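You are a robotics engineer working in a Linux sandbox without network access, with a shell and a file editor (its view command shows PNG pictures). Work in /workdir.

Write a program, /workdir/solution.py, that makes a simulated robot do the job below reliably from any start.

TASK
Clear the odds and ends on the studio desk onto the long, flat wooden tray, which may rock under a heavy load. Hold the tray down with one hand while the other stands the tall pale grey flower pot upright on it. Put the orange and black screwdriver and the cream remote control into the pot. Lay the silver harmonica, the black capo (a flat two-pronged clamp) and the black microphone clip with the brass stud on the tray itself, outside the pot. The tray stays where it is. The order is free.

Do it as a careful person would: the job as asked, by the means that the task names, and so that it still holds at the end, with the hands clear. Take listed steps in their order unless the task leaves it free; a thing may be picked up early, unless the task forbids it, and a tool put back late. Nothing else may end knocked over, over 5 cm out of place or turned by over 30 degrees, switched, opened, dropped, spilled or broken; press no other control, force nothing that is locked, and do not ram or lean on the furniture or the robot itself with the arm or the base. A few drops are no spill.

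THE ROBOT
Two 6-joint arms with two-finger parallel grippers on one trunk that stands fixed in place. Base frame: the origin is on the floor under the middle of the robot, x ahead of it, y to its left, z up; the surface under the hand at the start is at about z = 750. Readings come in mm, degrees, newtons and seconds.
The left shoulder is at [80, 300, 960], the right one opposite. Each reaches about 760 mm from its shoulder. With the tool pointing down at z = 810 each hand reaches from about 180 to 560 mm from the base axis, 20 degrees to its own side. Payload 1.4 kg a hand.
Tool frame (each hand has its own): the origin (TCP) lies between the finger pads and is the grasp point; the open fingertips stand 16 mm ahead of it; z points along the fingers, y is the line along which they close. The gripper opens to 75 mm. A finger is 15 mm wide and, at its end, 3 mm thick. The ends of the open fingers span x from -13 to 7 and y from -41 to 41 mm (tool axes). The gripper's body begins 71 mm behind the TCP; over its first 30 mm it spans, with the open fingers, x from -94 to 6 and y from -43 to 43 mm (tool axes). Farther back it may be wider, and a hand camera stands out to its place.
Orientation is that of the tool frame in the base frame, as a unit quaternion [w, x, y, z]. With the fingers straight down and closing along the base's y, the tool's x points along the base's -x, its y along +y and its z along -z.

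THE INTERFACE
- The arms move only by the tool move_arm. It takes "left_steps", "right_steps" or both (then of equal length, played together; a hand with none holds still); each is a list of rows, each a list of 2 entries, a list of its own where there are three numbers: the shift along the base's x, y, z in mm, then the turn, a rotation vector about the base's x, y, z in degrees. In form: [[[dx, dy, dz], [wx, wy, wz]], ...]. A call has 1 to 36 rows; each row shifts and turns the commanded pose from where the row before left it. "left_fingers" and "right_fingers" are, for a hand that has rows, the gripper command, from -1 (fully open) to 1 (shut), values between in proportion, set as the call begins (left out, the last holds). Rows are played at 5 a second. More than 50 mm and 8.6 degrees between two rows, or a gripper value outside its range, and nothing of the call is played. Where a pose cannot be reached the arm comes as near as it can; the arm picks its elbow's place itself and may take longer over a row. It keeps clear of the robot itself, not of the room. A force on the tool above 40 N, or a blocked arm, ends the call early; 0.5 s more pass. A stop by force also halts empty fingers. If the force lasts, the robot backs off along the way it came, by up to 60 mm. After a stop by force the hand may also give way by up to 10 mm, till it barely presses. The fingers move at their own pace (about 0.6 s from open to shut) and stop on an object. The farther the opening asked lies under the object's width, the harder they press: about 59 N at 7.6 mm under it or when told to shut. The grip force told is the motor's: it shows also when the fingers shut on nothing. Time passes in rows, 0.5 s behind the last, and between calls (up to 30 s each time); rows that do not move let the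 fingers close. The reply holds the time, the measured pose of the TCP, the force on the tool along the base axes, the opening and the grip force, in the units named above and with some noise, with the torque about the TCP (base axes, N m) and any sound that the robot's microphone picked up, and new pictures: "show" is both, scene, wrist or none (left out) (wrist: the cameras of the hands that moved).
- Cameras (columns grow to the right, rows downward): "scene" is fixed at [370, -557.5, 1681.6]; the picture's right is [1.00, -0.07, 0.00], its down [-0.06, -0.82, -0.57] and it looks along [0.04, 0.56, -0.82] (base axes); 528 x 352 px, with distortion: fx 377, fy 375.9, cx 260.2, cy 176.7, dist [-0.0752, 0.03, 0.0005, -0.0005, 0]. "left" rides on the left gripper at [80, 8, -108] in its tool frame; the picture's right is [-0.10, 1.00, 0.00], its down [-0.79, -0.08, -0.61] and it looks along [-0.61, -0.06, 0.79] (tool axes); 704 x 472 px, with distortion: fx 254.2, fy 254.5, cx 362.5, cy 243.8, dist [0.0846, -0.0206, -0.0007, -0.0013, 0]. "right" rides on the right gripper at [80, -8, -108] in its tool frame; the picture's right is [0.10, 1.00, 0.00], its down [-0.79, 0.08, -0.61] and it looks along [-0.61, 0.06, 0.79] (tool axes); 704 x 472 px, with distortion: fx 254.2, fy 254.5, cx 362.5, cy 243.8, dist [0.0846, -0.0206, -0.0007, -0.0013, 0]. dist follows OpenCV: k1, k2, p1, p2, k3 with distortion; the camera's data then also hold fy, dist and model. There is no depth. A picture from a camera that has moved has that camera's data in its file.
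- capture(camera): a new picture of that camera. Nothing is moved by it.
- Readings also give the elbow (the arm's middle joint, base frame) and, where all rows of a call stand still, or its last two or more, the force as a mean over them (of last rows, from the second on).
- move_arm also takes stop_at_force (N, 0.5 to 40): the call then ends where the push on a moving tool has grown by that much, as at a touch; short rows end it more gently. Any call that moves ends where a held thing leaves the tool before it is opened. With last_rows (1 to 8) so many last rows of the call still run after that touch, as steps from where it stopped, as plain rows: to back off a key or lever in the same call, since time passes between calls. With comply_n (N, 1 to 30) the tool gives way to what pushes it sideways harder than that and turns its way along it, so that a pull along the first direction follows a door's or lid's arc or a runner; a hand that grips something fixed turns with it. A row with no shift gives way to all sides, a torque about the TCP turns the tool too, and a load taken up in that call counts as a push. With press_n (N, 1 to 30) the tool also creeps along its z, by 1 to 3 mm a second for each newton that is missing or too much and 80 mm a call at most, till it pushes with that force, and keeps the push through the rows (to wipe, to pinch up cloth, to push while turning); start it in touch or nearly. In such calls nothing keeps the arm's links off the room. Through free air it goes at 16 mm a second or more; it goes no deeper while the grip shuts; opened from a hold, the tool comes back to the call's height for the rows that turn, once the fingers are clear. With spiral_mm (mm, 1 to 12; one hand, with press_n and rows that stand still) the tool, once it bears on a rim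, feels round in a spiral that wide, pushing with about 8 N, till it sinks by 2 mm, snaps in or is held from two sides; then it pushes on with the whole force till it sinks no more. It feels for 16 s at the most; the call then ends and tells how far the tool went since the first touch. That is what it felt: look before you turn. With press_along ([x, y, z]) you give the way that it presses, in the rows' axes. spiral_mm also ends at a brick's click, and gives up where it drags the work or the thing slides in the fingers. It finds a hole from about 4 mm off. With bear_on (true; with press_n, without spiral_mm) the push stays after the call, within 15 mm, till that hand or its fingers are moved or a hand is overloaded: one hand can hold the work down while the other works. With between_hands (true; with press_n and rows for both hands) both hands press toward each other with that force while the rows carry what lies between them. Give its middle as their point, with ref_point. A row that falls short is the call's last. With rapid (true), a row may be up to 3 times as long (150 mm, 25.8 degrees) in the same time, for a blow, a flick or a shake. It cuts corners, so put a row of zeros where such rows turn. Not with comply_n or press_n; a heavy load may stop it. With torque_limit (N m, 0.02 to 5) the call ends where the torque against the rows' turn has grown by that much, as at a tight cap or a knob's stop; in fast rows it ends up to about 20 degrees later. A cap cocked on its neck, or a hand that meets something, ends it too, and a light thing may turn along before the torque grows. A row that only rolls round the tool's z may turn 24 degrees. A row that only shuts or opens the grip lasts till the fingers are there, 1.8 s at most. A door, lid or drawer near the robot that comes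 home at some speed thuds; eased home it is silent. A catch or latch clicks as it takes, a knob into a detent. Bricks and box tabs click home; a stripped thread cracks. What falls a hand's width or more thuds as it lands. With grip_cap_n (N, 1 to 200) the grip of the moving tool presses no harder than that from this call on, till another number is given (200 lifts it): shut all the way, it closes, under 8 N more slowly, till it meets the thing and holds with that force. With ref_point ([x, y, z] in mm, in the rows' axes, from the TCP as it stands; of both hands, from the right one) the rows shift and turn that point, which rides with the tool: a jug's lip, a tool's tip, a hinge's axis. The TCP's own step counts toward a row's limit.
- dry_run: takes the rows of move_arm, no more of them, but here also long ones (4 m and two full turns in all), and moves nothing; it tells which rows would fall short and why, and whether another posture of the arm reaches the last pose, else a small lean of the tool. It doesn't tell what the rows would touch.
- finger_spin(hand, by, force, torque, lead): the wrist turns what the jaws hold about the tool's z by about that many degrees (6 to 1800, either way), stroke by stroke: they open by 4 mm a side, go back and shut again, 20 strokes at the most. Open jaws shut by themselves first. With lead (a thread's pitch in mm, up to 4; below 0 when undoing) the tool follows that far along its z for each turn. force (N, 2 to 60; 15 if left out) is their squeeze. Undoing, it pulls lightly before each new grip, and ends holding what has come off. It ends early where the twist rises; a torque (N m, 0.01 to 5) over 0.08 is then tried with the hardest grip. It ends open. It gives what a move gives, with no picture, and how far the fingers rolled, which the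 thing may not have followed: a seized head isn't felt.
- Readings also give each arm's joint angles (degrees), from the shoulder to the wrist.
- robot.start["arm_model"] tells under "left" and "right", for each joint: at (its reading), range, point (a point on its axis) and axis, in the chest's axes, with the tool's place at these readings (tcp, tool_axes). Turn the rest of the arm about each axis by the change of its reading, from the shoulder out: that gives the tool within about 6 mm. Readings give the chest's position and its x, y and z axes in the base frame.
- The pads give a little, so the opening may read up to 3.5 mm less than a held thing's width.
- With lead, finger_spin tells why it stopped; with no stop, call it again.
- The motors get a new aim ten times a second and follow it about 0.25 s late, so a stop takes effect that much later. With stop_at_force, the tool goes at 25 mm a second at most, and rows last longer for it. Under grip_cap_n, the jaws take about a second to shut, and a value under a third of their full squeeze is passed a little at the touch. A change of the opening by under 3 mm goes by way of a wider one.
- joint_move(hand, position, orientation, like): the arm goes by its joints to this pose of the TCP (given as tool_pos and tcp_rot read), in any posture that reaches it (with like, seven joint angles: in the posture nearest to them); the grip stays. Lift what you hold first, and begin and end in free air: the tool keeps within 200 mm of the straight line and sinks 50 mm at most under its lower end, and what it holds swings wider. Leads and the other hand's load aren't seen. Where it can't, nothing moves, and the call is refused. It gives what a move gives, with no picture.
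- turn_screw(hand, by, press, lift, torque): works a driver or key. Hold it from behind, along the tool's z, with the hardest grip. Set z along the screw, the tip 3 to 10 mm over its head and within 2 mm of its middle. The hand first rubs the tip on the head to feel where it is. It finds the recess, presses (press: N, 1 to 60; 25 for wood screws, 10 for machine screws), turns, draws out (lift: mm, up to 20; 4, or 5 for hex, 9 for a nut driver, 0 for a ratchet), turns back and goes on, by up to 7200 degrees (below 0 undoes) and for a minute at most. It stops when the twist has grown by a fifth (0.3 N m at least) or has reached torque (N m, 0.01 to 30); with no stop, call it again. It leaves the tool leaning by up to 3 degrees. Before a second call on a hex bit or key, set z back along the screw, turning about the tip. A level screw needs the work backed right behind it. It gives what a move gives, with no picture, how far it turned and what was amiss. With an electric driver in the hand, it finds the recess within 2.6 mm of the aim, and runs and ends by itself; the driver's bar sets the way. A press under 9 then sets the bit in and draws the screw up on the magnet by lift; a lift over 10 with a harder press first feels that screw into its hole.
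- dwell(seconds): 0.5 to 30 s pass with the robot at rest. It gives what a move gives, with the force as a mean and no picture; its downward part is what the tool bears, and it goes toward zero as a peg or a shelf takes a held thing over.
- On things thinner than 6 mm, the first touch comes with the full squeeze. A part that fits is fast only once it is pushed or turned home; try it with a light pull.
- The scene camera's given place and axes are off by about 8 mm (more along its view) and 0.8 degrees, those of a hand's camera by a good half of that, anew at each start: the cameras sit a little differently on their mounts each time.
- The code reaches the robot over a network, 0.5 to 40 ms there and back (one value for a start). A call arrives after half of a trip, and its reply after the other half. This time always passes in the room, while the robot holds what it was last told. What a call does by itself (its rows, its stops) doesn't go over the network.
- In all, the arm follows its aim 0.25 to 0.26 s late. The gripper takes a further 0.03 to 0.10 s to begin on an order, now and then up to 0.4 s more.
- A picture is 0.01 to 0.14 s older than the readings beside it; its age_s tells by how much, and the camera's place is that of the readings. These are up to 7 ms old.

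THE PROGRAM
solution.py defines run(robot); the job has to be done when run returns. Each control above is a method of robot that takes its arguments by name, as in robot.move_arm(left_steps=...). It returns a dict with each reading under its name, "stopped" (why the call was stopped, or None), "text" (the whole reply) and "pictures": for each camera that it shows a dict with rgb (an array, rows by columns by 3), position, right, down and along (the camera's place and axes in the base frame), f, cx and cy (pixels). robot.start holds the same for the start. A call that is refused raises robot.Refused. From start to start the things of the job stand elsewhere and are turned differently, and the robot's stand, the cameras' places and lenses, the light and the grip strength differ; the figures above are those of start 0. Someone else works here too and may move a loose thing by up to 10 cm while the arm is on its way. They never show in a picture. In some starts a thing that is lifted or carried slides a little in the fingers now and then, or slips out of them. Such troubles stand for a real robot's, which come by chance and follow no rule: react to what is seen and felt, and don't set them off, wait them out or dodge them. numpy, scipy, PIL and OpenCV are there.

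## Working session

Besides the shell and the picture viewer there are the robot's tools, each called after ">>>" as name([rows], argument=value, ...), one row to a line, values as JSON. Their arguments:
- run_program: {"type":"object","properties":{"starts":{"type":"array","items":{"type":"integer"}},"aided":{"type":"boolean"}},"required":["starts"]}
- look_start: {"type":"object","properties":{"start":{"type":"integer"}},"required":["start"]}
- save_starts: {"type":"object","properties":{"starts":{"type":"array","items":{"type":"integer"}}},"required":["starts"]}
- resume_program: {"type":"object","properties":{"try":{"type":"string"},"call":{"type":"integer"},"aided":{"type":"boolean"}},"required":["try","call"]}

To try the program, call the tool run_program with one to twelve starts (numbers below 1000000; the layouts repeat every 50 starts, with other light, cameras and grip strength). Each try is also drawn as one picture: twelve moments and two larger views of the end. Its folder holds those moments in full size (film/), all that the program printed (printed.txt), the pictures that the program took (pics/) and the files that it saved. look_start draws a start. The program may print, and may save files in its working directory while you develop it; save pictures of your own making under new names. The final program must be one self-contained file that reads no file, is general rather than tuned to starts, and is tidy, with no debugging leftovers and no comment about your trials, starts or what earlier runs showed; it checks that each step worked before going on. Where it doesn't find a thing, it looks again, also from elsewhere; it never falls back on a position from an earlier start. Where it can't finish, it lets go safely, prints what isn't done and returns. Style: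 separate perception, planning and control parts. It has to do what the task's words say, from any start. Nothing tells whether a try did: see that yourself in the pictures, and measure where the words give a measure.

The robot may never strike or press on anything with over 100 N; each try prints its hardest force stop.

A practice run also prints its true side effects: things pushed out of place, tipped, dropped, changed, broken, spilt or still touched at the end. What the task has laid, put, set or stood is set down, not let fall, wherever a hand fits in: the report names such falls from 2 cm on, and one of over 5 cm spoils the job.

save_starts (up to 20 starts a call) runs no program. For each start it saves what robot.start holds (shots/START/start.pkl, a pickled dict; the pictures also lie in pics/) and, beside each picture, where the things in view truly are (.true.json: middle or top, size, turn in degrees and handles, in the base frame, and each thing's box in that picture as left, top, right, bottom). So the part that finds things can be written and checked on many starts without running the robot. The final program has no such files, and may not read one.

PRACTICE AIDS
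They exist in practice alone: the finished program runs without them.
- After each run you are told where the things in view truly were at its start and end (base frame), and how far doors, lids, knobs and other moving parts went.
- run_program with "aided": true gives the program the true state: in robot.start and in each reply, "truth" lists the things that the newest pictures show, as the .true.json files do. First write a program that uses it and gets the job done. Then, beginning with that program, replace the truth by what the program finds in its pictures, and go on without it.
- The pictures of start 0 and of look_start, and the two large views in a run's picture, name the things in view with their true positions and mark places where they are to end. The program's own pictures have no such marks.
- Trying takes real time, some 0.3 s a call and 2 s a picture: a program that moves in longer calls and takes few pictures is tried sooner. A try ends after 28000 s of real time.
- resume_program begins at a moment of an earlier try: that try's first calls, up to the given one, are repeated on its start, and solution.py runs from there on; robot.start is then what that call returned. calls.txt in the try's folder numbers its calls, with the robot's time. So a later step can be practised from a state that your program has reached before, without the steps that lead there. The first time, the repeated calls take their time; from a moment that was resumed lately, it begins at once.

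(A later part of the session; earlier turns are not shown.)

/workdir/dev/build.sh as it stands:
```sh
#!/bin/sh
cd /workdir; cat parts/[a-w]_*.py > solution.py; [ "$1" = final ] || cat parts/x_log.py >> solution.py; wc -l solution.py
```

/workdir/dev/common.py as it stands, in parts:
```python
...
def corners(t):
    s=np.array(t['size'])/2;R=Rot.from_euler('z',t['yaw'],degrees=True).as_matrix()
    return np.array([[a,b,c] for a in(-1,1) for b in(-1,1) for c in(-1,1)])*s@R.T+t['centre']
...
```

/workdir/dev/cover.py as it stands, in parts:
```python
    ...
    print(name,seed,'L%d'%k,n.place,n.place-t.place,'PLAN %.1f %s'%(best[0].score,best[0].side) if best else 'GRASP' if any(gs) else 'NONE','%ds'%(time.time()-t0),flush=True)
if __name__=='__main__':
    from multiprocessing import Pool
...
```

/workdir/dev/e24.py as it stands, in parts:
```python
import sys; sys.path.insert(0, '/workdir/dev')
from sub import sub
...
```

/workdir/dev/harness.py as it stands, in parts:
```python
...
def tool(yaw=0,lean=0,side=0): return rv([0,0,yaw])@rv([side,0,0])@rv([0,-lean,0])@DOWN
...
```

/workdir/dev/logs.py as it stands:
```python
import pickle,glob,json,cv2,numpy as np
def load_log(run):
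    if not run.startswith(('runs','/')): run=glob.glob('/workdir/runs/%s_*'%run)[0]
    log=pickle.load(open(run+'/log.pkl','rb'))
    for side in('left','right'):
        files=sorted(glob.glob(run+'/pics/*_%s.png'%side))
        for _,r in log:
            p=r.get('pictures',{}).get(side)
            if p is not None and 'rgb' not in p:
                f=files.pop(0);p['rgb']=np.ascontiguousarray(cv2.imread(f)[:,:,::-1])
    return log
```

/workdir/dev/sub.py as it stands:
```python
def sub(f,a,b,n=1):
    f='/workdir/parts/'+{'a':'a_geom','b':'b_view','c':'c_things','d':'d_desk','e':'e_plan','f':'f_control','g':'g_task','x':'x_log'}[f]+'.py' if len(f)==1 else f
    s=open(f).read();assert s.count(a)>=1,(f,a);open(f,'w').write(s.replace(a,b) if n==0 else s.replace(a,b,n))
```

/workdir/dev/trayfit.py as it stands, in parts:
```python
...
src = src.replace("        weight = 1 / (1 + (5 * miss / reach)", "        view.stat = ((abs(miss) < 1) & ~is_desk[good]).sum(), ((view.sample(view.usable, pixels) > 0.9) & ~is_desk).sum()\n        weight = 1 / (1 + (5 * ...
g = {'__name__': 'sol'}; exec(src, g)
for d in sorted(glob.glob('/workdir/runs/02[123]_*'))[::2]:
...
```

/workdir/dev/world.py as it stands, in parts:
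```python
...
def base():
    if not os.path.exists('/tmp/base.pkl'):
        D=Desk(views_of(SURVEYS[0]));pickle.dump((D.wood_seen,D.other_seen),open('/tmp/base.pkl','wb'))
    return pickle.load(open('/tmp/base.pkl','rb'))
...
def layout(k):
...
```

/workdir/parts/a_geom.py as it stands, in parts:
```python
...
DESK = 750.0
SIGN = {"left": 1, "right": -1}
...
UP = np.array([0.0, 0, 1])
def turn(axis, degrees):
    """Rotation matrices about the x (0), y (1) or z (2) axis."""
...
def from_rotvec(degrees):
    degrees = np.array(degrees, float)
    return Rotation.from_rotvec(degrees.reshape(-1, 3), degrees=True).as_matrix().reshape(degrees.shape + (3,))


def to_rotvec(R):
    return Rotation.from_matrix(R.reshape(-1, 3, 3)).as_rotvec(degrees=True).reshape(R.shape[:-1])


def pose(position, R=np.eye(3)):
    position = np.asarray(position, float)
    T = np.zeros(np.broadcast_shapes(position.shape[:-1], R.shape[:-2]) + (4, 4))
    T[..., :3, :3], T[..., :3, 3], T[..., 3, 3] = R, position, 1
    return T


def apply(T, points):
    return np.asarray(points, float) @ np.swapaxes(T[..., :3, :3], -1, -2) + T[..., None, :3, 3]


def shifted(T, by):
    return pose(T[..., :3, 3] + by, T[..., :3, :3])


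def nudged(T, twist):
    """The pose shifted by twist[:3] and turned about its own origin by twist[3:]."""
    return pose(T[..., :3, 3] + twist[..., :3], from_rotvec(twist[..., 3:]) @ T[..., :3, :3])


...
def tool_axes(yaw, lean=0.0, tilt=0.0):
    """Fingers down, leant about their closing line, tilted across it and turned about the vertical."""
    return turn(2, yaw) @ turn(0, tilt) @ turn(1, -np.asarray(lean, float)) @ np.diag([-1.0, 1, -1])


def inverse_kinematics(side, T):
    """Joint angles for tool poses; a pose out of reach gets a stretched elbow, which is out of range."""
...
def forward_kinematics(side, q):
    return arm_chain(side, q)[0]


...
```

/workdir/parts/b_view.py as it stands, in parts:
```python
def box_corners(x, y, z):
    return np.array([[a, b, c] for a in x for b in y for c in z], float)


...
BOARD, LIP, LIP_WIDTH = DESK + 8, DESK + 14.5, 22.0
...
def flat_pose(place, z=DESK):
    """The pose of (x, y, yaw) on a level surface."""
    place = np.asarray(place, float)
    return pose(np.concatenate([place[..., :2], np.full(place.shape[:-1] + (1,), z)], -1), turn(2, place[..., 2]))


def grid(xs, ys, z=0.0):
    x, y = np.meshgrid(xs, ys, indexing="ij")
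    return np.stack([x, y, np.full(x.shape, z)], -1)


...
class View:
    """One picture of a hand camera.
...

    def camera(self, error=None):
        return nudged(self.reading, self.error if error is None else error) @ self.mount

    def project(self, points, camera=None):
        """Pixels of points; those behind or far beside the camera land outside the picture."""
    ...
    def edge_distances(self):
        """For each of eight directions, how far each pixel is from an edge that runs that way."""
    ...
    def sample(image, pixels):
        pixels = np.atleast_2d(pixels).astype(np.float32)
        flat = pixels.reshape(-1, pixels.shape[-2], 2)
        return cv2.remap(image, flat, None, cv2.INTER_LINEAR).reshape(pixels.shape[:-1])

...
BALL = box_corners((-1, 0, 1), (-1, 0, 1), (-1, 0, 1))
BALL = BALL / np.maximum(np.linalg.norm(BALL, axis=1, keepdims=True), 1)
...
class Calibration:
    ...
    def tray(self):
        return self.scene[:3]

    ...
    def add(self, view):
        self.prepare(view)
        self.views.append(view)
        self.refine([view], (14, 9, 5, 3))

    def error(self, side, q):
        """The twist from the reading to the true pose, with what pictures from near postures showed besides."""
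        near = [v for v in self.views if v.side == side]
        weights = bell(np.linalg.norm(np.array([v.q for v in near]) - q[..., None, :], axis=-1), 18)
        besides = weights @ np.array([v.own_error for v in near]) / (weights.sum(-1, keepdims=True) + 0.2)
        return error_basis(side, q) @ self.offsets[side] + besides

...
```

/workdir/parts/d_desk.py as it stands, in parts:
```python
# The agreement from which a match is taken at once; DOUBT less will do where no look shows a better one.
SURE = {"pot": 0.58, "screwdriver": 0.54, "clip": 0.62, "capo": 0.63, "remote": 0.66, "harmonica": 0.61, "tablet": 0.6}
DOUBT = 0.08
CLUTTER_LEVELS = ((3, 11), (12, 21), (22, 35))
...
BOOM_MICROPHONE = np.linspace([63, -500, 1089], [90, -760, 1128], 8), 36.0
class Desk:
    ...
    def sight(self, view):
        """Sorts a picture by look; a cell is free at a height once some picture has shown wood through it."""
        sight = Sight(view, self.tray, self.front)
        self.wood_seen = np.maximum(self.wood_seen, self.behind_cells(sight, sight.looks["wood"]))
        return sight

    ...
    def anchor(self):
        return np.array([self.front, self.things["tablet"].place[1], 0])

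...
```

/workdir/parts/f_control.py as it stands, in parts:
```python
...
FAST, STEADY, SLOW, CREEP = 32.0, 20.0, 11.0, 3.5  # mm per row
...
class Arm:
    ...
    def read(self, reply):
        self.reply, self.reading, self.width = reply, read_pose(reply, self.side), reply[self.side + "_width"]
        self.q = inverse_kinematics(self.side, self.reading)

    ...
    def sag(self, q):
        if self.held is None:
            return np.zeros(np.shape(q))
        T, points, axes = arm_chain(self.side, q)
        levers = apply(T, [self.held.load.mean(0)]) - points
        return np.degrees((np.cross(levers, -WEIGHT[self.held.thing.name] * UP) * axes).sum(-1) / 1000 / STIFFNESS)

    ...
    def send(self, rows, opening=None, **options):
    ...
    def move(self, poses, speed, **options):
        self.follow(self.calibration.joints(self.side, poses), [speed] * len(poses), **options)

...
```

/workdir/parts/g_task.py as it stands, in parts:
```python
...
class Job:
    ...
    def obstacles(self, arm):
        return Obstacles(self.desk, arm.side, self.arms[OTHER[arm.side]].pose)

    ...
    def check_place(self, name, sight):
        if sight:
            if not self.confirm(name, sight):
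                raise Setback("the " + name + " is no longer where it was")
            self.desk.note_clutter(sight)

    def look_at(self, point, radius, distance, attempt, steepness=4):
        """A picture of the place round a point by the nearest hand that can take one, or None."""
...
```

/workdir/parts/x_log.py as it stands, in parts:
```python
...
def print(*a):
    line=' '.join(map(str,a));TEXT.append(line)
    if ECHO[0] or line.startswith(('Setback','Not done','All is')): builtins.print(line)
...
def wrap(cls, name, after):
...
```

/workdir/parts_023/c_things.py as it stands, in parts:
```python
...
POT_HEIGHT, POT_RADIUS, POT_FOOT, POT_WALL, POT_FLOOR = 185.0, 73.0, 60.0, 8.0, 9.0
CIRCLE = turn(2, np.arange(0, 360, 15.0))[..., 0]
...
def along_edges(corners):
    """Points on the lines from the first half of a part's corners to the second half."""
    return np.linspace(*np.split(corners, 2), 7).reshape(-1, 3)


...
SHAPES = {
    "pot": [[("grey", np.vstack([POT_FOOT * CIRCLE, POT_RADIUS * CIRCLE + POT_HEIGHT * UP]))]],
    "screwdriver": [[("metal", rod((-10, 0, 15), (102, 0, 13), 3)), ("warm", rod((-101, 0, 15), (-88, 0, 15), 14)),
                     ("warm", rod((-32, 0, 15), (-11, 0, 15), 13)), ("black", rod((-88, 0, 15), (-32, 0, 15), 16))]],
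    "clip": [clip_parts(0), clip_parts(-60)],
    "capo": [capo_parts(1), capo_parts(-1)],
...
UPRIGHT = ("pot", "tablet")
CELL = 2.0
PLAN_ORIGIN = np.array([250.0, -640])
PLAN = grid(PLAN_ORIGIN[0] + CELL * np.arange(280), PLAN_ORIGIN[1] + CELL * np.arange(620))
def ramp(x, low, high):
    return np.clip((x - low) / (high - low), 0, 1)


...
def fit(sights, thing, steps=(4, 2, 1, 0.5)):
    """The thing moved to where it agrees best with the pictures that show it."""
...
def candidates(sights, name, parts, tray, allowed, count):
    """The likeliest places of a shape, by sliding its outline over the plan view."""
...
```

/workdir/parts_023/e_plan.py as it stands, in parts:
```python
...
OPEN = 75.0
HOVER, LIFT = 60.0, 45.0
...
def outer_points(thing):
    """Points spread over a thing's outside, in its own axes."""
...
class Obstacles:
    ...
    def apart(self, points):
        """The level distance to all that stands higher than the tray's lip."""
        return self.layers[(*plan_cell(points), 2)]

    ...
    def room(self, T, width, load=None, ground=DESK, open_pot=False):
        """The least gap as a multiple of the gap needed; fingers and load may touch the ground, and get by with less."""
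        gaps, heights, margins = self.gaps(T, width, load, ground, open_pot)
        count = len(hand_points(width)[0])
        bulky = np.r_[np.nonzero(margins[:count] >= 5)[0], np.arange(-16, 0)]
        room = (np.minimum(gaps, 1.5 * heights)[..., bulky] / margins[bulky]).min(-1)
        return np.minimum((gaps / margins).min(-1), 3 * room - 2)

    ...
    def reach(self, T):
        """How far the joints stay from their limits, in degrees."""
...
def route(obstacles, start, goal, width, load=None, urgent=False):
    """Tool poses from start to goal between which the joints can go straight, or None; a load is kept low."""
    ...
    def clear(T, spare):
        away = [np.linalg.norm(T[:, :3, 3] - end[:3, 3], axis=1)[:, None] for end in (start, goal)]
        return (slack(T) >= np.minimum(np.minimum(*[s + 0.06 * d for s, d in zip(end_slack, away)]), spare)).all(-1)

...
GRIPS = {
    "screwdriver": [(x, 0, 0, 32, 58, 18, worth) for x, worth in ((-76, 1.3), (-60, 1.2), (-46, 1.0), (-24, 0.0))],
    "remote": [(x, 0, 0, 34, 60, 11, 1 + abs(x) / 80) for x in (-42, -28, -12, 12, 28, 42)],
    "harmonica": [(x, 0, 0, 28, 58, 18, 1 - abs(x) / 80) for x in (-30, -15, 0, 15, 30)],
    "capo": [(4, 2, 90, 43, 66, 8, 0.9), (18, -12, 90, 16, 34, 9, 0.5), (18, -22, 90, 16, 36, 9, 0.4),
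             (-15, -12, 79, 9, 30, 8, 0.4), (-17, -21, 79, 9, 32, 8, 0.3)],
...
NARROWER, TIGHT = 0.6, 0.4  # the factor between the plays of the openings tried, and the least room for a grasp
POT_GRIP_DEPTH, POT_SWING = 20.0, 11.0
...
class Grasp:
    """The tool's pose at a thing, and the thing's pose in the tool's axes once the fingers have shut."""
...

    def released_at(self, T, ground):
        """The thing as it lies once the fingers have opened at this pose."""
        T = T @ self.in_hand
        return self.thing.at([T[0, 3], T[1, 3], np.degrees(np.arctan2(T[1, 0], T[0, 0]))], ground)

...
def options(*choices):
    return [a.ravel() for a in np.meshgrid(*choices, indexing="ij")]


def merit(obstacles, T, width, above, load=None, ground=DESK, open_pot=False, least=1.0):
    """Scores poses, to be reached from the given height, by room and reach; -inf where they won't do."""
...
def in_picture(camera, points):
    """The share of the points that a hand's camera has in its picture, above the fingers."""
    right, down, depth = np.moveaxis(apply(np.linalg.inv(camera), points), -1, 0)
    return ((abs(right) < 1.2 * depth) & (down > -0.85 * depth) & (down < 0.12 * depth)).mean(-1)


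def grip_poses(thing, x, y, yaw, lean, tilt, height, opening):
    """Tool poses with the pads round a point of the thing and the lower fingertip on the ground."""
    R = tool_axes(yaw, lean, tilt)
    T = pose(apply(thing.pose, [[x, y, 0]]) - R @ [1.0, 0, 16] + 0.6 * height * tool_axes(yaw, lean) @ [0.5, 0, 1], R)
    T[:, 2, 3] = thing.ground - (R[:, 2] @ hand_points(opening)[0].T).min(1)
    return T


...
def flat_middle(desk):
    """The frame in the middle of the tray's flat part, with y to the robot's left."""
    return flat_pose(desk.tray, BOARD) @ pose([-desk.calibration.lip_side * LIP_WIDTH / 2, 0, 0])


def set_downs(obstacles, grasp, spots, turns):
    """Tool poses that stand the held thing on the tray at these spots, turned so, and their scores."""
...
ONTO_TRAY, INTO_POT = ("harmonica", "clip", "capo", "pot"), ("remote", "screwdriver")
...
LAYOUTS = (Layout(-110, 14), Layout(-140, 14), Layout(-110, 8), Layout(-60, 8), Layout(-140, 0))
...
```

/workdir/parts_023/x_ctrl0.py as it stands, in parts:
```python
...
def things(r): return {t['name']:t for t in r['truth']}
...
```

```bash
cd /workdir && export OMP_NUM_THREADS=1 OPENBLAS_NUM_THREADS=1 && cat parts/[a-g]_*.py > /tmp/before.py && cp -r parts parts_024pre && cat > /tmp/wrap.txt <<'EOF'
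@a72
    rotation = to_rotvec(B[..., :3, :3] @ np.swapaxes(A[..., :3, :3], -1, -2))
    return np.concatenate([B[..., :3, 3] - A[..., :3, 3], rotation], -1)
@a116
    level = base[..., 1]
    axes = np.stack([-s * base[..., 2], level, level, level, -s * link[..., 0], -s * tool[..., 2]], -2)
@b12
    links = [elbow + f * (flex - elbow) for f in (0, 0.3, 0.55, 0.8, 1)] + [wrist + d * motor for d in (0, 45, 80)]
@b14
    hand = apply(T, [[-44, 0, -115], [-44, 0, -145], [-44, 0, -180],
                     [5, 0, -112], [30, 0, -114], [55, 0, -114], [82, 0, -113]])
@b61
        given_camera = pose(self.lens["position"], Rotation.from_matrix(axes).as_matrix())
        self.given_mount = np.linalg.inv(self.reading) @ given_camera
@b89-90
        rays = cv2.undistortPoints(pixels.reshape(-1, 1, 2), matrix, np.array(lens["dist"], float))
        rays = rays.reshape(pixels.shape) @ camera[:3, :2].T + camera[:3, 2]
@b95
        images = self.light, 0.8 * self.tint
        slopes = np.array([np.gradient(cv2.GaussianBlur(image, (0, 0), 0.9)) for image in images])
@b112-113
        finger = np.array([[9, w - 2, 19], [9, w + 5, 19], [-16, w - 2, 16], [-60, w - 3, -20], [10, w + 18, -25],
                           [10, w + 29, -60], [10, w - 3, -60], [-94, w - 3, -60], [10, w + 25, -76]])
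        parts = [finger * [1, -1, 1], finger]
@b124
                outline = self.project(centre + radius * BALL)
                cv2.fillConvexPoly(self.usable, cv2.convexHull(outline.astype(np.int32)), 0)
@b132-133
FINGER_EDGES = np.array([
    [[0, 1.0, 15], [-2.5, 0.8, 13.5], [-5, 0.6, 12], [-10, 0.8, 8], [-16, 0.5, 0], [-22, 1.3, -4], [-28, 1.9, -9]],
    [[5, 4.7, 14], [5, 5.4, 10], [5, 6.3, 5], [5, 7.1, 0], [5, 8.2, -6], [5, 9.7, -12], [5, 12.3, -18]]])
@b148
        contrasts = (View.sample(image, outside) - View.sample(image, inside) for image in images)
        scores = sum(np.tanh(2 * contrast).mean(1) for contrast in contrasts)
@b158
    by_joints, by_stand = np.cross(axes, tcp - points), np.cross(unit, tcp - points[..., :1, :])
    shifts = [np.radians(by_joints), np.radians(by_stand), unit, none]
@b187
                    true_pose = flat_pose(self.tray) @ np.linalg.inv(flat_pose(place)) @ view.true_pose()
@b217
        """Searches the space before the robot for the tray's patch, in one arm's pictures with a common error."""
@b219
        around = np.vstack([grid([-87, 87], np.linspace(-220, 220, 22)).reshape(-1, 3),
                            grid(np.linspace(-70, 70, 8), [-232, 232]).reshape(-1, 3)])
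@b224
            contrasts = tray - 0.4 * view.usable, desk - tray
            maps.append([cv2.GaussianBlur(image.astype(np.float32), (0, 0), 2.5) for image in contrasts])
@b275
        peak = steps[k] + 0.25 * np.clip((a - c) / np.minimum(a - 2 * b + c, -1e-9), -2, 2)
        found = pixels + normal * peak[:, None]
@b281
            expected = view.project(self.outline(x[6:], eye)[0][good], view.camera(x[:6]))
            return ((expected - found[good]) * normal[good]).sum(1)
@c34
    walls = [np.vstack([radius * arc[k:k + 3] + [x, 0, 0] for x in (-27.5, 27.5) for radius in (14, 17.5)])
             for k in range(0, 10, 2)]
@c69
    return tuple(np.clip(np.round((points[..., k] - PLAN_ORIGIN[k]) / CELL), 0, PLAN.shape[k] - 1).astype(int)
                 for k in (0, 1))
@c84
        self.name, self.parts, self.quality = name, parts, quality
        self.place, self.ground = np.array(place, float), ground
@c112-118
        bluish = ramp(tint, 0.55, 0.65)
        self.edge_distances = view.edge_distances()
        self.looks = {
            "wood": np.maximum(wood, shadow),
            "warm": warm,
            "teal": ramp(tint, 0.75, 0.95),
            "ground": (1 - neutral) * (1 - warm) * (1 - 0.25 * dark) * ramp(light, -1.7, -1.2),
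            "metal": (1 - wood) * (1 - warm) * (1 - 0.7 * bluish * ramp(-light, 0.1, 0.5)) * (1 - 0.4 * dark),
            "black": np.maximum(dark * (1 - warm), neutral * ramp(-light, 0.0, 0.4)),
            "cream": neutral * ramp(light, -0.3, 0.1),
            "grey": neutral * ramp(light, -0.9, -0.5) * ramp(-tint, -0.85, -0.7),
            "plain": (ramp(tint, 0.25, 0.4) * ramp(-tint, -0.95, -0.8) * ramp(view.light, -1.5, -1.1)
                      * ramp(self.edge_distances.min(0), -2, 2)),
        }
@c135
        points = np.vstack([along_edges(solid) for solid in thing.solids])
        return self.view.sample(self.usable, self.project(points)).mean()
@c145
        """Matching and usable pixels of the thing's outline, of a band of ground round it, and of each of its looks."""
@c180
    sights = [sight for share, sight in seen if share > 0.3]
    sights = sorted(sights, key=lambda sight: np.linalg.norm(sight.camera[:3, 3] - thing.pose[:3, 3]))[:4]
@c184
    ways = np.diag([1, 1, 70 / length])[:2 if thing.name in UPRIGHT else 3] @ turn(2, thing.place[2]).T
@c208
    edge_share = (edges * rim_seen).sum(1) / np.maximum(rim_seen.sum(1), 36)
    return edge_share * (plain * mouth_seen).sum(1) / np.maximum(mouth_seen.sum(1), 24)
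@c230-231
    levels = [(radius, POT_FLOOR) for radius in range(12, 52, 4)]
    levels += [(52 + height / 16, height) for height in range(14, 110, 8)]
    rings = np.concatenate([radius * circle + height * UP for radius, height in levels])
    rings = sight.project(apply(pot.pose, rings)).reshape(len(levels), -1, 2)
@c235
    mouth = np.concatenate([radius * circle + POT_HEIGHT * UP for radius in range(4, 66, 4)])
    mouth = sight.project(apply(pot.pose, mouth))
@c246
        usable = View.sample(sight.usable, pixels)
        weight = usable * np.clip(rays[..., 2], 0, None) ** 3 / (rays ** 2).sum(-1) ** 2.5 * 9e4
@c271-272
        score = 0
        for look, image in maps.items():
            kernel = sum(weights[k] * (labels == k + 1) for k in range(len(looks)) if looks[k] == look)
            score = score + cv2.filter2D(image, -1, 4 * cv2.resize(kernel, (size, size), interpolation=cv2.INTER_AREA))
        scores.append(score)
@c278
        scores[alike, max(i - 5, 0):i + 6, max(j - 5, 0):j + 6] = 0
@c284
    rough = [fit(sights, thing, (4,)) for parts in SHAPES[name]
             for thing in candidates(sights, name, parts, tray, allowed, 4)]
@d9-11
EQUIPMENT = [((278, 395), (-122, 126), 35), ((297, 395), (-122, 126), 50), ((312, 395), (-122, 126), 80),
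             ((345, 395), (-122, 126), 112), ((372, 900), (-900, 900), 50), ((470, 900), (-900, 900), 700),
             ((165, 900), (325, 900), 50), ((60, 900), (480, 900), 250), ((120, 900), (-900, -495), 50)]
@d45
        levels = [View.sample(image, sight.project(PLAN + (DESK + level) * UP)) for level, _ in CLUTTER_LEVELS]
        return in_range * np.stack(levels)
@d61-62
        """How likely a thing is in each cell: on the desk, not amid something much wider, on wood if it has moved."""
        x, y = PLAN[..., 0], PLAN[..., 1]
        cells = (x > self.front) & (x < self.front + 400) & (abs(y - self.tray[1]) < 560)
@d123
        solids = [apply(flat_pose(self.tray, 0.0), box_corners(x, long, [top]))
                  for x, top in (((-75, 75), BOARD), (lip, LIP))]
@d125
        solids += [solid for name, thing in self.things.items() if name not in (*UPRIGHT, *without)
                   for solid in thing.solids]
@e11-13
# Sections of a finger: their place along the tool's z, the x of their back, their thickness, the clearance they need.
FINGER = np.array([(-58, -94, 25, 7), (-38, -67, 19, 5), (-18, -40, 13, 4),
                   (0, -18, 7.5, 3.5), (8, -12, 5, 3), (16, -7, 3, 3)])
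@e23
    points.append(np.vstack([box_corners((-94, -60, -25, 8), (-17, 17), [-62]),
                             box_corners((-94, -43, 8), (-50, 50), (-80, -101))]))
@e30
        return np.vstack([(POT_FOOT + (POT_RADIUS - POT_FOOT) * f) * CIRCLE[::2] + f * POT_HEIGHT * UP
                          for f in (0, 0.2, 0.6, 1)])
@e48
        layers = [cv2.distanceTransform((heights < below + 0.6).astype(np.uint8), cv2.DIST_L2, 5)
                  for below in [DESK, *self.TOPS[:-1]]]
@e52-53
        chosen, gripper = [1, 2, 4, 5, 7, 10, 15], apply(other, [[-5, 0, -10], [-40, 0, -65]])
        self.centres = np.vstack([centres[chosen], gripper, BOOM_MICROPHONE[0] + desk.anchor()])
        self.radii = np.r_[radii[chosen] + 15, 50, 85, [BOOM_MICROPHONE[1]] * len(BOOM_MICROPHONE[0])]
@e59
        above = np.maximum(points[..., 2:] - self.TOPS[first:], 0)
        distance = np.sqrt((self.layers[i, j, first:] ** 2 + above ** 2).min(-1))
@e65
            radius = np.interp(height, [0, POT_HEIGHT], [POT_FOOT, POT_RADIUS])
            outside = np.linalg.norm(points[..., :2] - self.pot.place[:2], axis=-1) - radius
@e85
        """The least gap as a multiple of the gap needed; fingers and load may touch the ground, and need less."""
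@e95
        distances = np.linalg.norm(centres[..., None, :] - self.centres, axis=-1)
        return (distances - self.radii - radii[:, None]).min((-1, -2))
@e141
        nodes = np.where(random.random((900, 1)) < 0.6, inverse_kinematics(side, moved),
                         nodes + size * random.normal(size=(900, 6)) * 28)
@e146
        lengths, turns = (np.linalg.norm(ends[:, None] - ends, axis=-1) for ends in (places, nodes))
        costs = lengths + 2 * turns + 20 + 2 * too_high
@e177
# Limits for a thing that is let go in the pot, which the hand can't enter: its slant, and its end's way to the floor.
MAX_SLANT, MAX_FALL = {"remote": 38.0, "screwdriver": 26.0}, 115.0
@e200
        T = thing.pose @ np.linalg.inv(self.thing.pose) @ self.pose
        return Grasp(self.side, thing, T, self.skew, self.width, self.opening, self.score)
@e222
        raised = shifted(T[able[fits]], above * UP)
        room[fits] = np.minimum(room[fits], 1.3 * obstacles.room(raised, width, load, ground, open_pot))
@e244-245
    skews = [-24, -12, 0, 12, 24] if thing.name == "capo" else [-10, 0, 10]
    choices = options(skews, [0, 180], np.arange(-30, 43, 6), np.arange(-28, 29, 4))
    boxy, outline = thing.name in ("remote", "harmonica"), apply(thing.pose, outer_points(thing))
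    for grip, narrowing in itertools.product(GRIPS[thing.name], NARROWER ** np.arange(3)):
        x, y, direction, width, widest, height, worth = grip
@e249-250
        across, along = np.radians(tilt), np.radians(skew)
        bite = height - (width / 2 + 3 + (width / 2) * boxy) * abs(np.sin(across))
        play = opening * np.cos(across) - width / np.cos(along) - 12 * abs(np.tan(along))
@e252
        yaw = thing.place[2] + mirror * direction + skew + flip
        T = grip_poses(thing, x, mirror * y, yaw, lean, tilt, height, opening)
@e260
        camera = shifted(T, HOVER * UP) @ desk.calibration.mounts[obstacles.side]
        score -= 2 * ramp(-in_picture(camera, outline), -0.6, -0.2)
@e272
    middle = apply(pot.pose, [[0, 0, POT_HEIGHT - POT_GRIP_DEPTH]])
    T = pose(middle + (POT_RADIUS - 4) * edge[:, None] * turn(2, yaw)[..., 1], tool_axes(yaw, lean))
@e300
    gap = obstacles.apart(apply(flat_middle(obstacles.desk), outline)).min(1)
    able = (inside > 10) & (from_pot > 15) & (gap >= layout.gap)
@e309-310
    to_hand = (grasp.pose - grasp.thing.pose)[:3, 3] * [1, 1, 0]
    to_hand = turn(2, turns - obstacles.desk.tray[2]) @ to_hand / POT_RADIUS
    spot = [-4.0 * obstacles.desk.calibration.lip_side, layout.pot_spot, 0]
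    T, score = set_downs(obstacles, grasp, spot - POT_SWING * to_hand, turns)
@e317
    x, y, yaw, lean = options([-40, -20, 0, 20, 40], SIGN[obstacles.side] * np.arange(20, 201, 10),
                              np.arange(-60, 61, 15), [-8, 0, 8, 16])
@e320
    score = merit(obstacles, T, 0, HOVER, ground=BOARD) + np.minimum(abs(y - layout.pot_spot), 280) / 100
    score = score - abs(x) / 80 - abs(lean) / 40 - abs(yaw) / 150
@e325
    """How far above the pot's foot each tool pose, lowered straight down, must stay for hand and load to be clear."""
@e328
    points = apply(T, np.vstack([hand, camera, grasp.load]))
    margins = np.r_[margins, [8] * (len(camera) + len(grasp.load))] + 2
@e338
    far_side = 1 if np.linalg.inv(grasp.in_hand)[0, 3] < 0 else -1
    end = np.array([corners[:, 0].max() * far_side, 0, corners[:, 2].mean()])
@e341
    hanging = Rotation.align_vectors([-UP], [axis])[0].as_matrix()
    R = from_rotvec(slant[:, None] * turn(2, random.uniform(0, 360, n))[..., 0]) @ hanging
@e347
    T = (pose(pot.pose[:3, 3], turn(2, yaws)) @ T[able, None]).reshape(-1, 4, 4)
    cost = np.repeat((fall / 80 + slant / 100)[able], 24)
@e359
            within_reach = obstacles.reach(way).min() > 0
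            if within_reach and obstacles.room(way, grasp.width + 16, grasp.load, open_pot=True).min() >= 1:
@e378
    laid = apply(np.linalg.inv(flat_middle(obstacles.desk)) @ T, grasp.load)
    length_used = np.ptp(laid[:, 1]) * (grasp.thing.name != "pot")
@e396-397
                if grasp.score + score <= best_score:
                    continue
                if route(rest, shifted(grasp.pose, LIFT * UP), way[0], grasp.width, grasp.load) is not None:
                    best, best_score = (grasp, way), grasp.score + score
@e414-415
    """An order and a layout for the things that go on the tray; at need one that is laid is moved to make room."""
    layouts = LAYOUTS if "pot" in names else [layout._replace(pot_spot=present.pot_spot) for layout in LAYOUTS]
    layouts = list(dict.fromkeys(layouts))
@e434
    score = merit(obstacles, T, OPEN, 0) + 3 * in_picture(T @ mount, point + radius * CIRCLE)
    score = score - steepness * rays[:, 2] + attempt * random.random(n)
@f64
        commands = np.add(path, play) - self.sag(path) + self.bias
        commands = np.vstack([inverse_kinematics(self.side, self.command), commands])
@f67-68
        shifts, turns = np.linalg.norm(twists[:, :3], axis=1), np.linalg.norm(twists[:, 3:], axis=1)
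        times = np.r_[0, np.cumsum(np.maximum(shifts / pace, turns / np.minimum(6, pace / 3)) + 1e-9)]
@f70
        commands = np.stack([np.interp(ticks, times, column) for column in commands.T], 1)
        T = np.concatenate([self.command[None], forward_kinematics(self.side, commands)])
@f73
            shown = show if show and first + 36 >= len(rows) else "none"
            self.send(rows[first:first + 36], opening if first == 0 else None, show=shown)
@f106
        """Whether something has kept the tool from a goal below it; mere friction yields to a little more push."""
@g22
        self.holder, self.engaged = None, {}  # the arm that holds the tray; the grasp of each arm that is at a thing
@g32
            legs = [route(obstacles, a, b, max(arm.width, opening or 0), held and held.load, urgent=True)
                    for a, b in zip(stops, stops[1:])]
@g38
        speed = FAST if held is None else SLOW if held.thing.name == "pot" else STEADY
        arm.move(way, speed, opening=opening, **options)
@g135
        """Brings a hand over a thing; gives the arm, the grasp as seen from there and the way down to its place."""
@g138-139
            if count == 0 and name != "pot" and (grasp is None or grasp.score < 0):  # gaps show best from above
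                point = self.desk.things[name].pose[:3, 3]
                self.check_place(name, self.look_at(point, 70, 190, self.attempts[name], 20))
@g152
            needed = min(0.7, grasp.room(self.obstacles(arm)) - 0.1 * (count + 1))
@g155
            if grasp and obstacles.reach(grasp.pose[None]) > -1 and grasp.room(obstacles) > needed:
@g293-294
        """What is lost comes first, the pot before all; then what goes on the tray, in an order that leaves room."""
        lost = [name for name in SHAPES if name in names and name in self.desk.lost]
        for_tray = [name for name in names if name in ONTO_TRAY]
EOF
cat > /tmp/applywrap.py <<'EOF'
import re, glob, sys
sys.path.insert(0, '/workdir/dev')
from sub import sub
edits = re.findall(r'^@([a-g])(\d+)(?:-(\d+))?\n((?:[^@].*\n|\n)*)', open('/tmp/wrap.txt').read(), re.M)
print(len(edits))
for letter in 'abcdefg':
    f = glob.glob(f'/workdir/parts/{letter}_*.py')[0]
    lines = open(f).read().splitlines(True)
    for _, a, b, text in sorted((e for e in edits if e[0] == letter), key=lambda e: -int(e[1])):
        lines[int(a) - 1:int(b or a)] = [text]
    open(f, 'w').write(''.join(lines))
sub('b', '''    def camera(self, error=None):
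        return nudged(self.reading, self.error if error is None else error) @ self.mount
''', '''    def true_pose(self, error=None):
        return nudged(self.reading, self.error if error is None else error)

    def camera(self, error=None):
        return self.true_pose(error) @ self.mount
''')
sub('e', '''    def released_at(self''', '''    def room(self, obstacles):
        return obstacles.room(self.pose, self.opening, None, self.thing.ground, True)

    def released_at(self''')
sub('e', "(np.linalg.norm(ends[:, None] - ends, axis=-1) for ends in (places, nodes))", "(np.linalg.norm(points[:, None] - points, axis=-1) for points in (places, nodes))")
EOF
python3 /tmp/applywrap.py && cat parts/[a-g]_*.py > /tmp/after.py && awk 'length>120' /tmp/after.py; diff /tmp/before.py /tmp/after.py | grep '^<' | awk 'length<=122' | cut -c1-130; sh dev/build.sh
```

```text
84
<         return nudged(self.reading, self.error if error is None else error) @ self.mount
<         rays = rays @ camera[:3, :2].T + camera[:3, 2]
<         self.looks = {"wood": np.maximum(wood, shadow), "warm": warm, "teal": ramp(tint, 0.75, 0.95),
<                       "ground": (1 - neutral) * (1 - warm) * (1 - 0.25 * dark) * ramp(light, -1.7, -1.2),
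<                       "black": np.maximum(dark * (1 - warm), neutral * ramp(-light, 0.0, 0.4)),
<              ((120, 900), (-900, -495), 50)]
< 
<         self.radii = np.r_[radii[[1, 2, 4, 5, 7, 10, 15]] + 15, 50, 85, [BOOM_MICROPHONE[1]] * len(BOOM_MICROPHONE[0])]
<         times = np.r_[0, np.cumsum(np.maximum(*lengths) + 1e-9)]
1993 solution.py
```

```bash
cd /workdir && export OMP_NUM_THREADS=1 OPENBLAS_NUM_THREADS=1 && cat > dev/same.py <<'EOF'
# replays recorded tries through two versions and compares the commands
import sys, numpy as np, cv2
sys.path.insert(0, '/workdir/dev')
from logs import load_log
from multiprocessing import Pool
class End(BaseException): pass
def commands(job):
    file, run = job
    cv2.setNumThreads(1)
    log = [e for e in load_log('runs/' + run) if '_hand' not in e[1]]
    out = []
    class R:
        Refused = KeyError; start = log[0][1]
        def move_arm(s, **k):
            out.append(k)
            if len(out) >= len(log): raise End
            return log[len(out)][1]
    g = {'__name__': 'sol', 'print': lambda *a: None}; exec(compile(open(file).read(), file, 'exec'), g)
    try: g['run'](R())
    except End: pass
    except Exception as e: print(run, file, repr(e), len(out))
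    return out, len(log)
if __name__ == '__main__':
    with Pool(2) as p:
        for run in sys.argv[3:]:
            (a, n), (b, _) = p.map(commands, [(sys.argv[1], run), (sys.argv[2], run)])
            worst = 0
            for x, y in zip(a, b):
                assert x.keys() == y.keys()
                for k in x:
                    if k.endswith('steps'): worst = max(worst, abs(np.array(x[k]) - np.array(y[k])).max() if len(x[k]) == len(y[k]) else 1e9)
                    else: assert x[k] == y[k], (k, x[k], y[k])
            print(run, 'calls', len(a), len(b), 'of', n, 'worst', worst, flush=True)
EOF
time python3 dev/same.py /tmp/before.py /tmp/after.py 023_start76 023_start82 023_start83
```

```text
023_start76 calls 116 116 of 116 worst 0
023_start82 calls 117 117 of 117 worst 0
023_start83 calls 102 102 of 102 worst 0
real	6m32.721s
user	12m15.349s
sys	0m17.964s
```

```bash
cd /workdir && export OMP_NUM_THREADS=1 OPENBLAS_NUM_THREADS=1 && cat > dev/unused.py <<'EOF'
import ast, re, sys, numpy as np
src = open('/tmp/after.py').read(); tree = ast.parse(src)
names = set()
for n in ast.walk(tree):
    if isinstance(n, (ast.FunctionDef, ast.ClassDef)): names.add(n.name)
    if isinstance(n, ast.Attribute) and isinstance(n.ctx, ast.Store): names.add(n.attr)
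    if isinstance(n, ast.alias): names.add((n.asname or n.name).split('.')[0])
for n in tree.body:
    if isinstance(n, ast.Assign): names |= {m.id for t in n.targets for m in ast.walk(t) if isinstance(m, ast.Name)}
loads = {n.id for n in ast.walk(tree) if isinstance(n, ast.Name) and isinstance(n.ctx, ast.Load)} | {n.attr for n in ast.walk(tree) if isinstance(n, ast.Attribute) and isinstance(n.ctx, ast.Load)}
print('unused', sorted(names - loads))
for f in ast.walk(tree):
    if isinstance(f, ast.FunctionDef):
        st = {n.id for n in ast.walk(f) if isinstance(n, ast.Name) and isinstance(n.ctx, ast.Store)} | {a.arg for a in f.args.args}
        ld = {n.id for n in ast.walk(f) if isinstance(n, ast.Name) and isinstance(n.ctx, ast.Load)}
        if st - ld - {'_', 'self'}: print(f.name, st - ld - {'_', 'self'})
g = {}; exec(src, g)
for shift in g['SURVEY_SHIFTS']:
    print(shift, [round(float(g['joint_margin'](g['inverse_kinematics'](s, g['pose'](np.add(p, shift), g['tool_axes'](y, l))))), 1) for s in g['SIGN'] for p, y, l in g['SURVEY'][s]])
EOF
python3 dev/unused.py
```

```text
unused ['__init__', 'run']
[0, 0, 0] [8.3, 17.8, 19.2, 8.3, 19.5, 24.9]
[-25, 0, 10] [8.4, 18.7, 20.6, 8.4, 20.1, 24.4]
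[-10, 20, -15] [13.6, 24.5, 24.5, 11.5, 23.1, 29.0]
```

```bash
cd /workdir && cp -r parts parts_024 && sh dev/build.sh && python3 -c "import ast;ast.parse(open('solution.py').read())"
```

```text
1993 solution.py
```

>>> run_program(starts=[87,88,90,92,95,96,97,99,100,101,105,178])

```text
start 87: the program ran to its end; ended at 510 s after 149 calls; force stops 0; side effects: none; picture: runs/024_start87/film.png
truly, at the start (base frame, mm): capo middle [574.0, -48.0, 756.0], turned -90.0 degrees; keyboard tray middle [450.0, -10.0, 757.0], turned -90.0 degrees; flower pot middle [620.0, -170.0, 843.0], turned -90.0 degrees; cross screwdriver middle [575.0, 130.0, 765.0], turned 93.0 degrees; remote control middle [385.0, -315.0, 755.0], turned 0.0 degrees; harmonica middle [390.0, 263.0, 760.0], turned -173.0 degrees; microphone clip middle [500.0, 252.0, 765.0], turned -90.0 degrees; stop key middle [471.0, -323.0, 779.0], slid to -0.0 (shut 0.0, open 3.0); fifth c mini keyboard key middle [431.0, 320.0, 767.0], turned to -0.0 degrees (shut 0.0, open 3.0); fourth b mini keyboard key middle [429.0, 338.0, 767.0], turned to -0.0 degrees (shut 0.0, open 3.0); play key middle [471.0, -351.0, 779.0], slid to -0.0 (shut 0.0, open 3.0); fourth a sharp mini keyboard key middle [448.0, 347.0, 773.0], turned to -0.0 degrees (shut 0.0, open 3.0); fourth a mini keyboard key middle [426.0, 357.0, 767.0], turned to -0.0 degrees (shut 0.0, open 3.0); fourth g sharp mini keyboard key middle [449.0, 365.0, 773.0], turned to -0.0 degrees (shut 0.0, open 3.0); record key middle [471.0, -379.0, 779.0], slid to -0.0 (shut 0.0, open 3.0); fourth g mini keyboard key middle [426.0, 375.0, 767.0], turned to -0.0 degrees (shut 0.0, open 3.0)
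truly, at the end (base frame, mm): capo middle [465.0, 42.0, 764.0], turned -2.0 degrees; keyboard tray middle [450.0, -10.0, 757.0], turned -90.0 degrees; flower pot middle [470.0, -119.0, 851.0], turned -80.0 degrees; cross screwdriver middle [470.0, -124.0, 854.0], turned 159.0 degrees; harmonica middle [463.0, 167.0, 768.0], turned -173.0 degrees; microphone clip middle [436.0, 104.0, 773.0], turned -93.0 degrees; fourth b mini keyboard key middle [429.0, 338.0, 767.0], turned to -0.0 degrees (shut 0.0, open 3.0); fourth a mini keyboard key middle [426.0, 357.0, 767.0], turned to -0.0 degrees (shut 0.0, open 3.0); fifth c mini keyboard key middle [431.0, 320.0, 767.0], turned to -0.0 degrees (shut 0.0, open 3.0); fourth g mini keyboard key middle [426.0, 375.0, 767.0], turned to -0.0 degrees (shut 0.0, open 3.0); fourth a sharp mini keyboard key middle [448.0, 347.0, 773.0], turned to -0.0 degrees (shut 0.0, open 3.0); fourth f mini keyboard key middle [431.0, 394.0, 767.0], turned to -0.0 degrees (shut 0.0, open 3.0); fourth g sharp mini keyboard key middle [449.0, 365.0, 773.0], turned to -0.0 degrees (shut 0.0, open 3.0); fourth f sharp mini keyboard key middle [450.0, 383.0, 773.0], turned to -0.0 degrees (shut 0.0, open 3.0); fourth e mini keyboard key middle [431.0, 409.0, 767.0], turned to -0.0 degrees (shut 0.0, open 3.0); fourth d mini keyboard key middle [428.0, 429.0, 767.0], turned to -0.0 degrees (shut 0.0, open 3.0)
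truly, parts that move: stop key slides from 0 (shut) to 3 (open) mm: -0 at the start, -0 to -0 on the way, -0 at the end; fifth c mini keyboard key turns from 0 (shut) to 3 (open) degrees: -0 at the start, -0 to -0 on the way, -0 at the end; fourth b mini keyboard key turns from 0 (shut) to 3 (open) degrees: -0 at the start, -0 to -0 on the way, -0 at the end; play key slides from 0 (shut) to 3 (open) mm: -0 at the start, -0 to -0 on the way, -0 at the end; fourth a sharp mini keyboard key turns from 0 (shut) to 3 (open) degrees: -0 at the start, -0 to -0 on the way, -0 at the end; fourth a mini keyboard key turns from 0 (shut) to 3 (open) degrees: -0 at the start, -0 to -0 on the way, -0 at the end; fourth g sharp mini keyboard key turns from 0 (shut) to 3 (open) degrees: -0 at the start, -0 to -0 on the way, -0 at the end; record key slides from 0 (shut) to 3 (open) mm: -0 at the start, -0 to -0 on the way, -0 at the end
Setback: the capo slipped out
Setback: stopped in row 2 (right hand): the held thing left the tool; the commanded pose is now the measured one
Setback: stopped in row 8 (right hand): the held thing left the tool; the commanded pose is now the measured one
All is done.

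start 88: the program ran to its end; ended at 383 s after 132 calls; force stops 0; side effects: none; picture: runs/024_start88/film.png
truly, at the start (base frame, mm): capo middle [574.0, -48.0, 756.0], turned -90.0 degrees; keyboard tray middle [450.0, -10.0, 757.0], turned -90.0 degrees; flower pot middle [631.0, -171.0, 843.0], turned -1.0 degrees; cross screwdriver middle [580.0, 100.0, 765.0], turned -90.0 degrees; remote control middle [385.0, -356.0, 755.0], turned 3.0 degrees; harmonica middle [385.0, 269.0, 760.0], turned -90.0 degrees; microphone clip middle [514.0, 257.0, 765.0], turned 75.0 degrees; fifth c mini keyboard key middle [431.0, 320.0, 767.0], turned to -0.0 degrees (shut 0.0, open 3.0); fourth b mini keyboard key middle [429.0, 338.0, 767.0], turned to -0.0 degrees (shut 0.0, open 3.0); stop key middle [471.0, -323.0, 779.0], slid to -0.0 (shut 0.0, open 3.0); fourth a sharp mini keyboard key middle [448.0, 347.0, 773.0], turned to -0.0 degrees (shut 0.0, open 3.0); fourth a mini keyboard key middle [426.0, 357.0, 767.0], turned to -0.0 degrees (shut 0.0, open 3.0); play key middle [471.0, -351.0, 779.0], slid to -0.0 (shut 0.0, open 3.0); fourth g sharp mini keyboard key middle [449.0, 365.0, 773.0], turned to -0.0 degrees (shut 0.0, open 3.0); fourth g mini keyboard key middle [426.0, 375.0, 767.0], turned to -0.0 degrees (shut 0.0, open 3.0); fourth f sharp mini keyboard key middle [450.0, 383.0, 773.0], turned to -0.0 degrees (shut 0.0, open 3.0)
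truly, at the end (base frame, mm): capo middle [462.0, 49.0, 764.0], turned -91.0 degrees; keyboard tray middle [450.0, -10.0, 757.0], turned -90.0 degrees; flower pot middle [461.0, -117.0, 851.0], turned 8.0 degrees; cross screwdriver middle [461.0, -116.0, 861.0], turned 135.0 degrees; harmonica middle [454.0, 174.0, 768.0], turned -9.0 degrees; microphone clip middle [461.0, 124.0, 773.0], turned 94.0 degrees; fourth b mini keyboard key middle [429.0, 338.0, 767.0], turned to -0.0 degrees (shut 0.0, open 3.0); fourth a mini keyboard key middle [426.0, 357.0, 767.0], turned to -0.0 degrees (shut 0.0, open 3.0); fifth c mini keyboard key middle [431.0, 320.0, 767.0], turned to -0.0 degrees (shut 0.0, open 3.0); fourth g mini keyboard key middle [426.0, 375.0, 767.0], turned to -0.0 degrees (shut 0.0, open 3.0); fourth a sharp mini keyboard key middle [448.0, 347.0, 773.0], turned to -0.0 degrees (shut 0.0, open 3.0); fourth f mini keyboard key middle [431.0, 394.0, 767.0], turned to -0.0 degrees (shut 0.0, open 3.0); fourth g sharp mini keyboard key middle [449.0, 365.0, 773.0], turned to -0.0 degrees (shut 0.0, open 3.0); fourth f sharp mini keyboard key middle [450.0, 383.0, 773.0], turned to -0.0 degrees (shut 0.0, open 3.0); fourth e mini keyboard key middle [431.0, 409.0, 767.0], turned to -0.0 degrees (shut 0.0, open 3.0); fourth d mini keyboard key middle [428.0, 429.0, 767.0], turned to -0.0 degrees (shut 0.0, open 3.0)
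truly, parts that move: fifth c mini keyboard key turns from 0 (shut) to 3 (open) degrees: -0 at the start, -0 to -0 on the way, -0 at the end; fourth b mini keyboard key turns from 0 (shut) to 3 (open) degrees: -0 at the start, -0 to -0 on the way, -0 at the end; stop key slides from 0 (shut) to 3 (open) mm: -0 at the start, -0 to -0 on the way, -0 at the end; fourth a sharp mini keyboard key turns from 0 (shut) to 3 (open) degrees: -0 at the start, -0 to -0 on the way, -0 at the end; fourth a mini keyboard key turns from 0 (shut) to 3 (open) degrees: -0 at the start, -0 to -0 on the way, -0 at the end; play key slides from 0 (shut) to 3 (open) mm: -0 at the start, -0 to -0 on the way, -0 at the end; fourth g sharp mini keyboard key turns from 0 (shut) to 3 (open) degrees: -0 at the start, -0 to -0 on the way, -0 at the end; fourth g mini keyboard key turns from 0 (shut) to 3 (open) degrees: -0 at the start, -0 to -0 on the way, -0 at the end
Setback: stopped in row 8 (left hand): the held thing left the tool; the commanded pose is now the measured one
Setback: stopped in row 9 (left hand): the held thing left the tool; the commanded pose is now the measured one
All is done.

start 90: the program ran to its end; ended at 333 s after 107 calls; force stops 0; side effects: none; picture: runs/024_start90/film.png
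truly, at the start (base frame, mm): capo middle [574.0, -48.0, 756.0], turned -90.0 degrees; keyboard tray middle [450.0, -10.0, 757.0], turned -90.0 degrees; flower pot middle [620.0, -170.0, 843.0], turned -90.0 degrees; cross screwdriver middle [580.0, 100.0, 765.0], turned -90.0 degrees; remote control middle [376.0, -317.0, 755.0], turned -9.0 degrees; harmonica middle [385.0, 269.0, 760.0], turned -90.0 degrees; microphone clip middle [560.0, 260.0, 765.0], turned -172.0 degrees; fifth c mini keyboard key middle [431.0, 320.0, 767.0], turned to -0.0 degrees (shut 0.0, open 3.0); fourth b mini keyboard key middle [429.0, 338.0, 767.0], turned to -0.0 degrees (shut 0.0, open 3.0); stop key middle [471.0, -323.0, 779.0], slid to -0.0 (shut 0.0, open 3.0); fourth a sharp mini keyboard key middle [448.0, 347.0, 773.0], turned to -0.0 degrees (shut 0.0, open 3.0); fourth a mini keyboard key middle [426.0, 357.0, 767.0], turned to -0.0 degrees (shut 0.0, open 3.0); play key middle [471.0, -351.0, 779.0], slid to -0.0 (shut 0.0, open 3.0); fourth g sharp mini keyboard key middle [449.0, 365.0, 773.0], turned to -0.0 degrees (shut 0.0, open 3.0); fourth g mini keyboard key middle [426.0, 375.0, 767.0], turned to -0.0 degrees (shut 0.0, open 3.0); fourth f sharp mini keyboard key middle [450.0, 383.0, 773.0], turned to -0.0 degrees (shut 0.0, open 3.0)
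truly, at the end (base frame, mm): capo middle [476.0, 35.0, 764.0], turned -90.0 degrees; keyboard tray middle [450.0, -10.0, 757.0], turned -90.0 degrees; flower pot middle [468.0, -125.0, 851.0], turned -80.0 degrees; cross screwdriver middle [455.0, -121.0, 851.0], turned -84.0 degrees; harmonica middle [456.0, 181.0, 768.0], turned 0.0 degrees; microphone clip middle [467.0, 120.0, 773.0], turned 174.0 degrees; fourth b mini keyboard key middle [429.0, 338.0, 767.0], turned to -0.0 degrees (shut 0.0, open 3.0); fourth a mini keyboard key middle [426.0, 357.0, 767.0], turned to -0.0 degrees (shut 0.0, open 3.0); fifth c mini keyboard key middle [431.0, 320.0, 767.0], turned to -0.0 degrees (shut 0.0, open 3.0); fourth g mini keyboard key middle [426.0, 375.0, 767.0], turned to -0.0 degrees (shut 0.0, open 3.0); fourth a sharp mini keyboard key middle [448.0, 347.0, 773.0], turned to -0.0 degrees (shut 0.0, open 3.0); fourth f mini keyboard key middle [431.0, 394.0, 767.0], turned to -0.0 degrees (shut 0.0, open 3.0); fourth g sharp mini keyboard key middle [449.0, 365.0, 773.0], turned to -0.0 degrees (shut 0.0, open 3.0); fourth f sharp mini keyboard key middle [450.0, 383.0, 773.0], turned to -0.0 degrees (shut 0.0, open 3.0); fourth e mini keyboard key middle [431.0, 409.0, 767.0], turned to -0.0 degrees (shut 0.0, open 3.0); fourth d mini keyboard key middle [428.0, 429.0, 767.0], turned to -0.0 degrees (shut 0.0, open 3.0)
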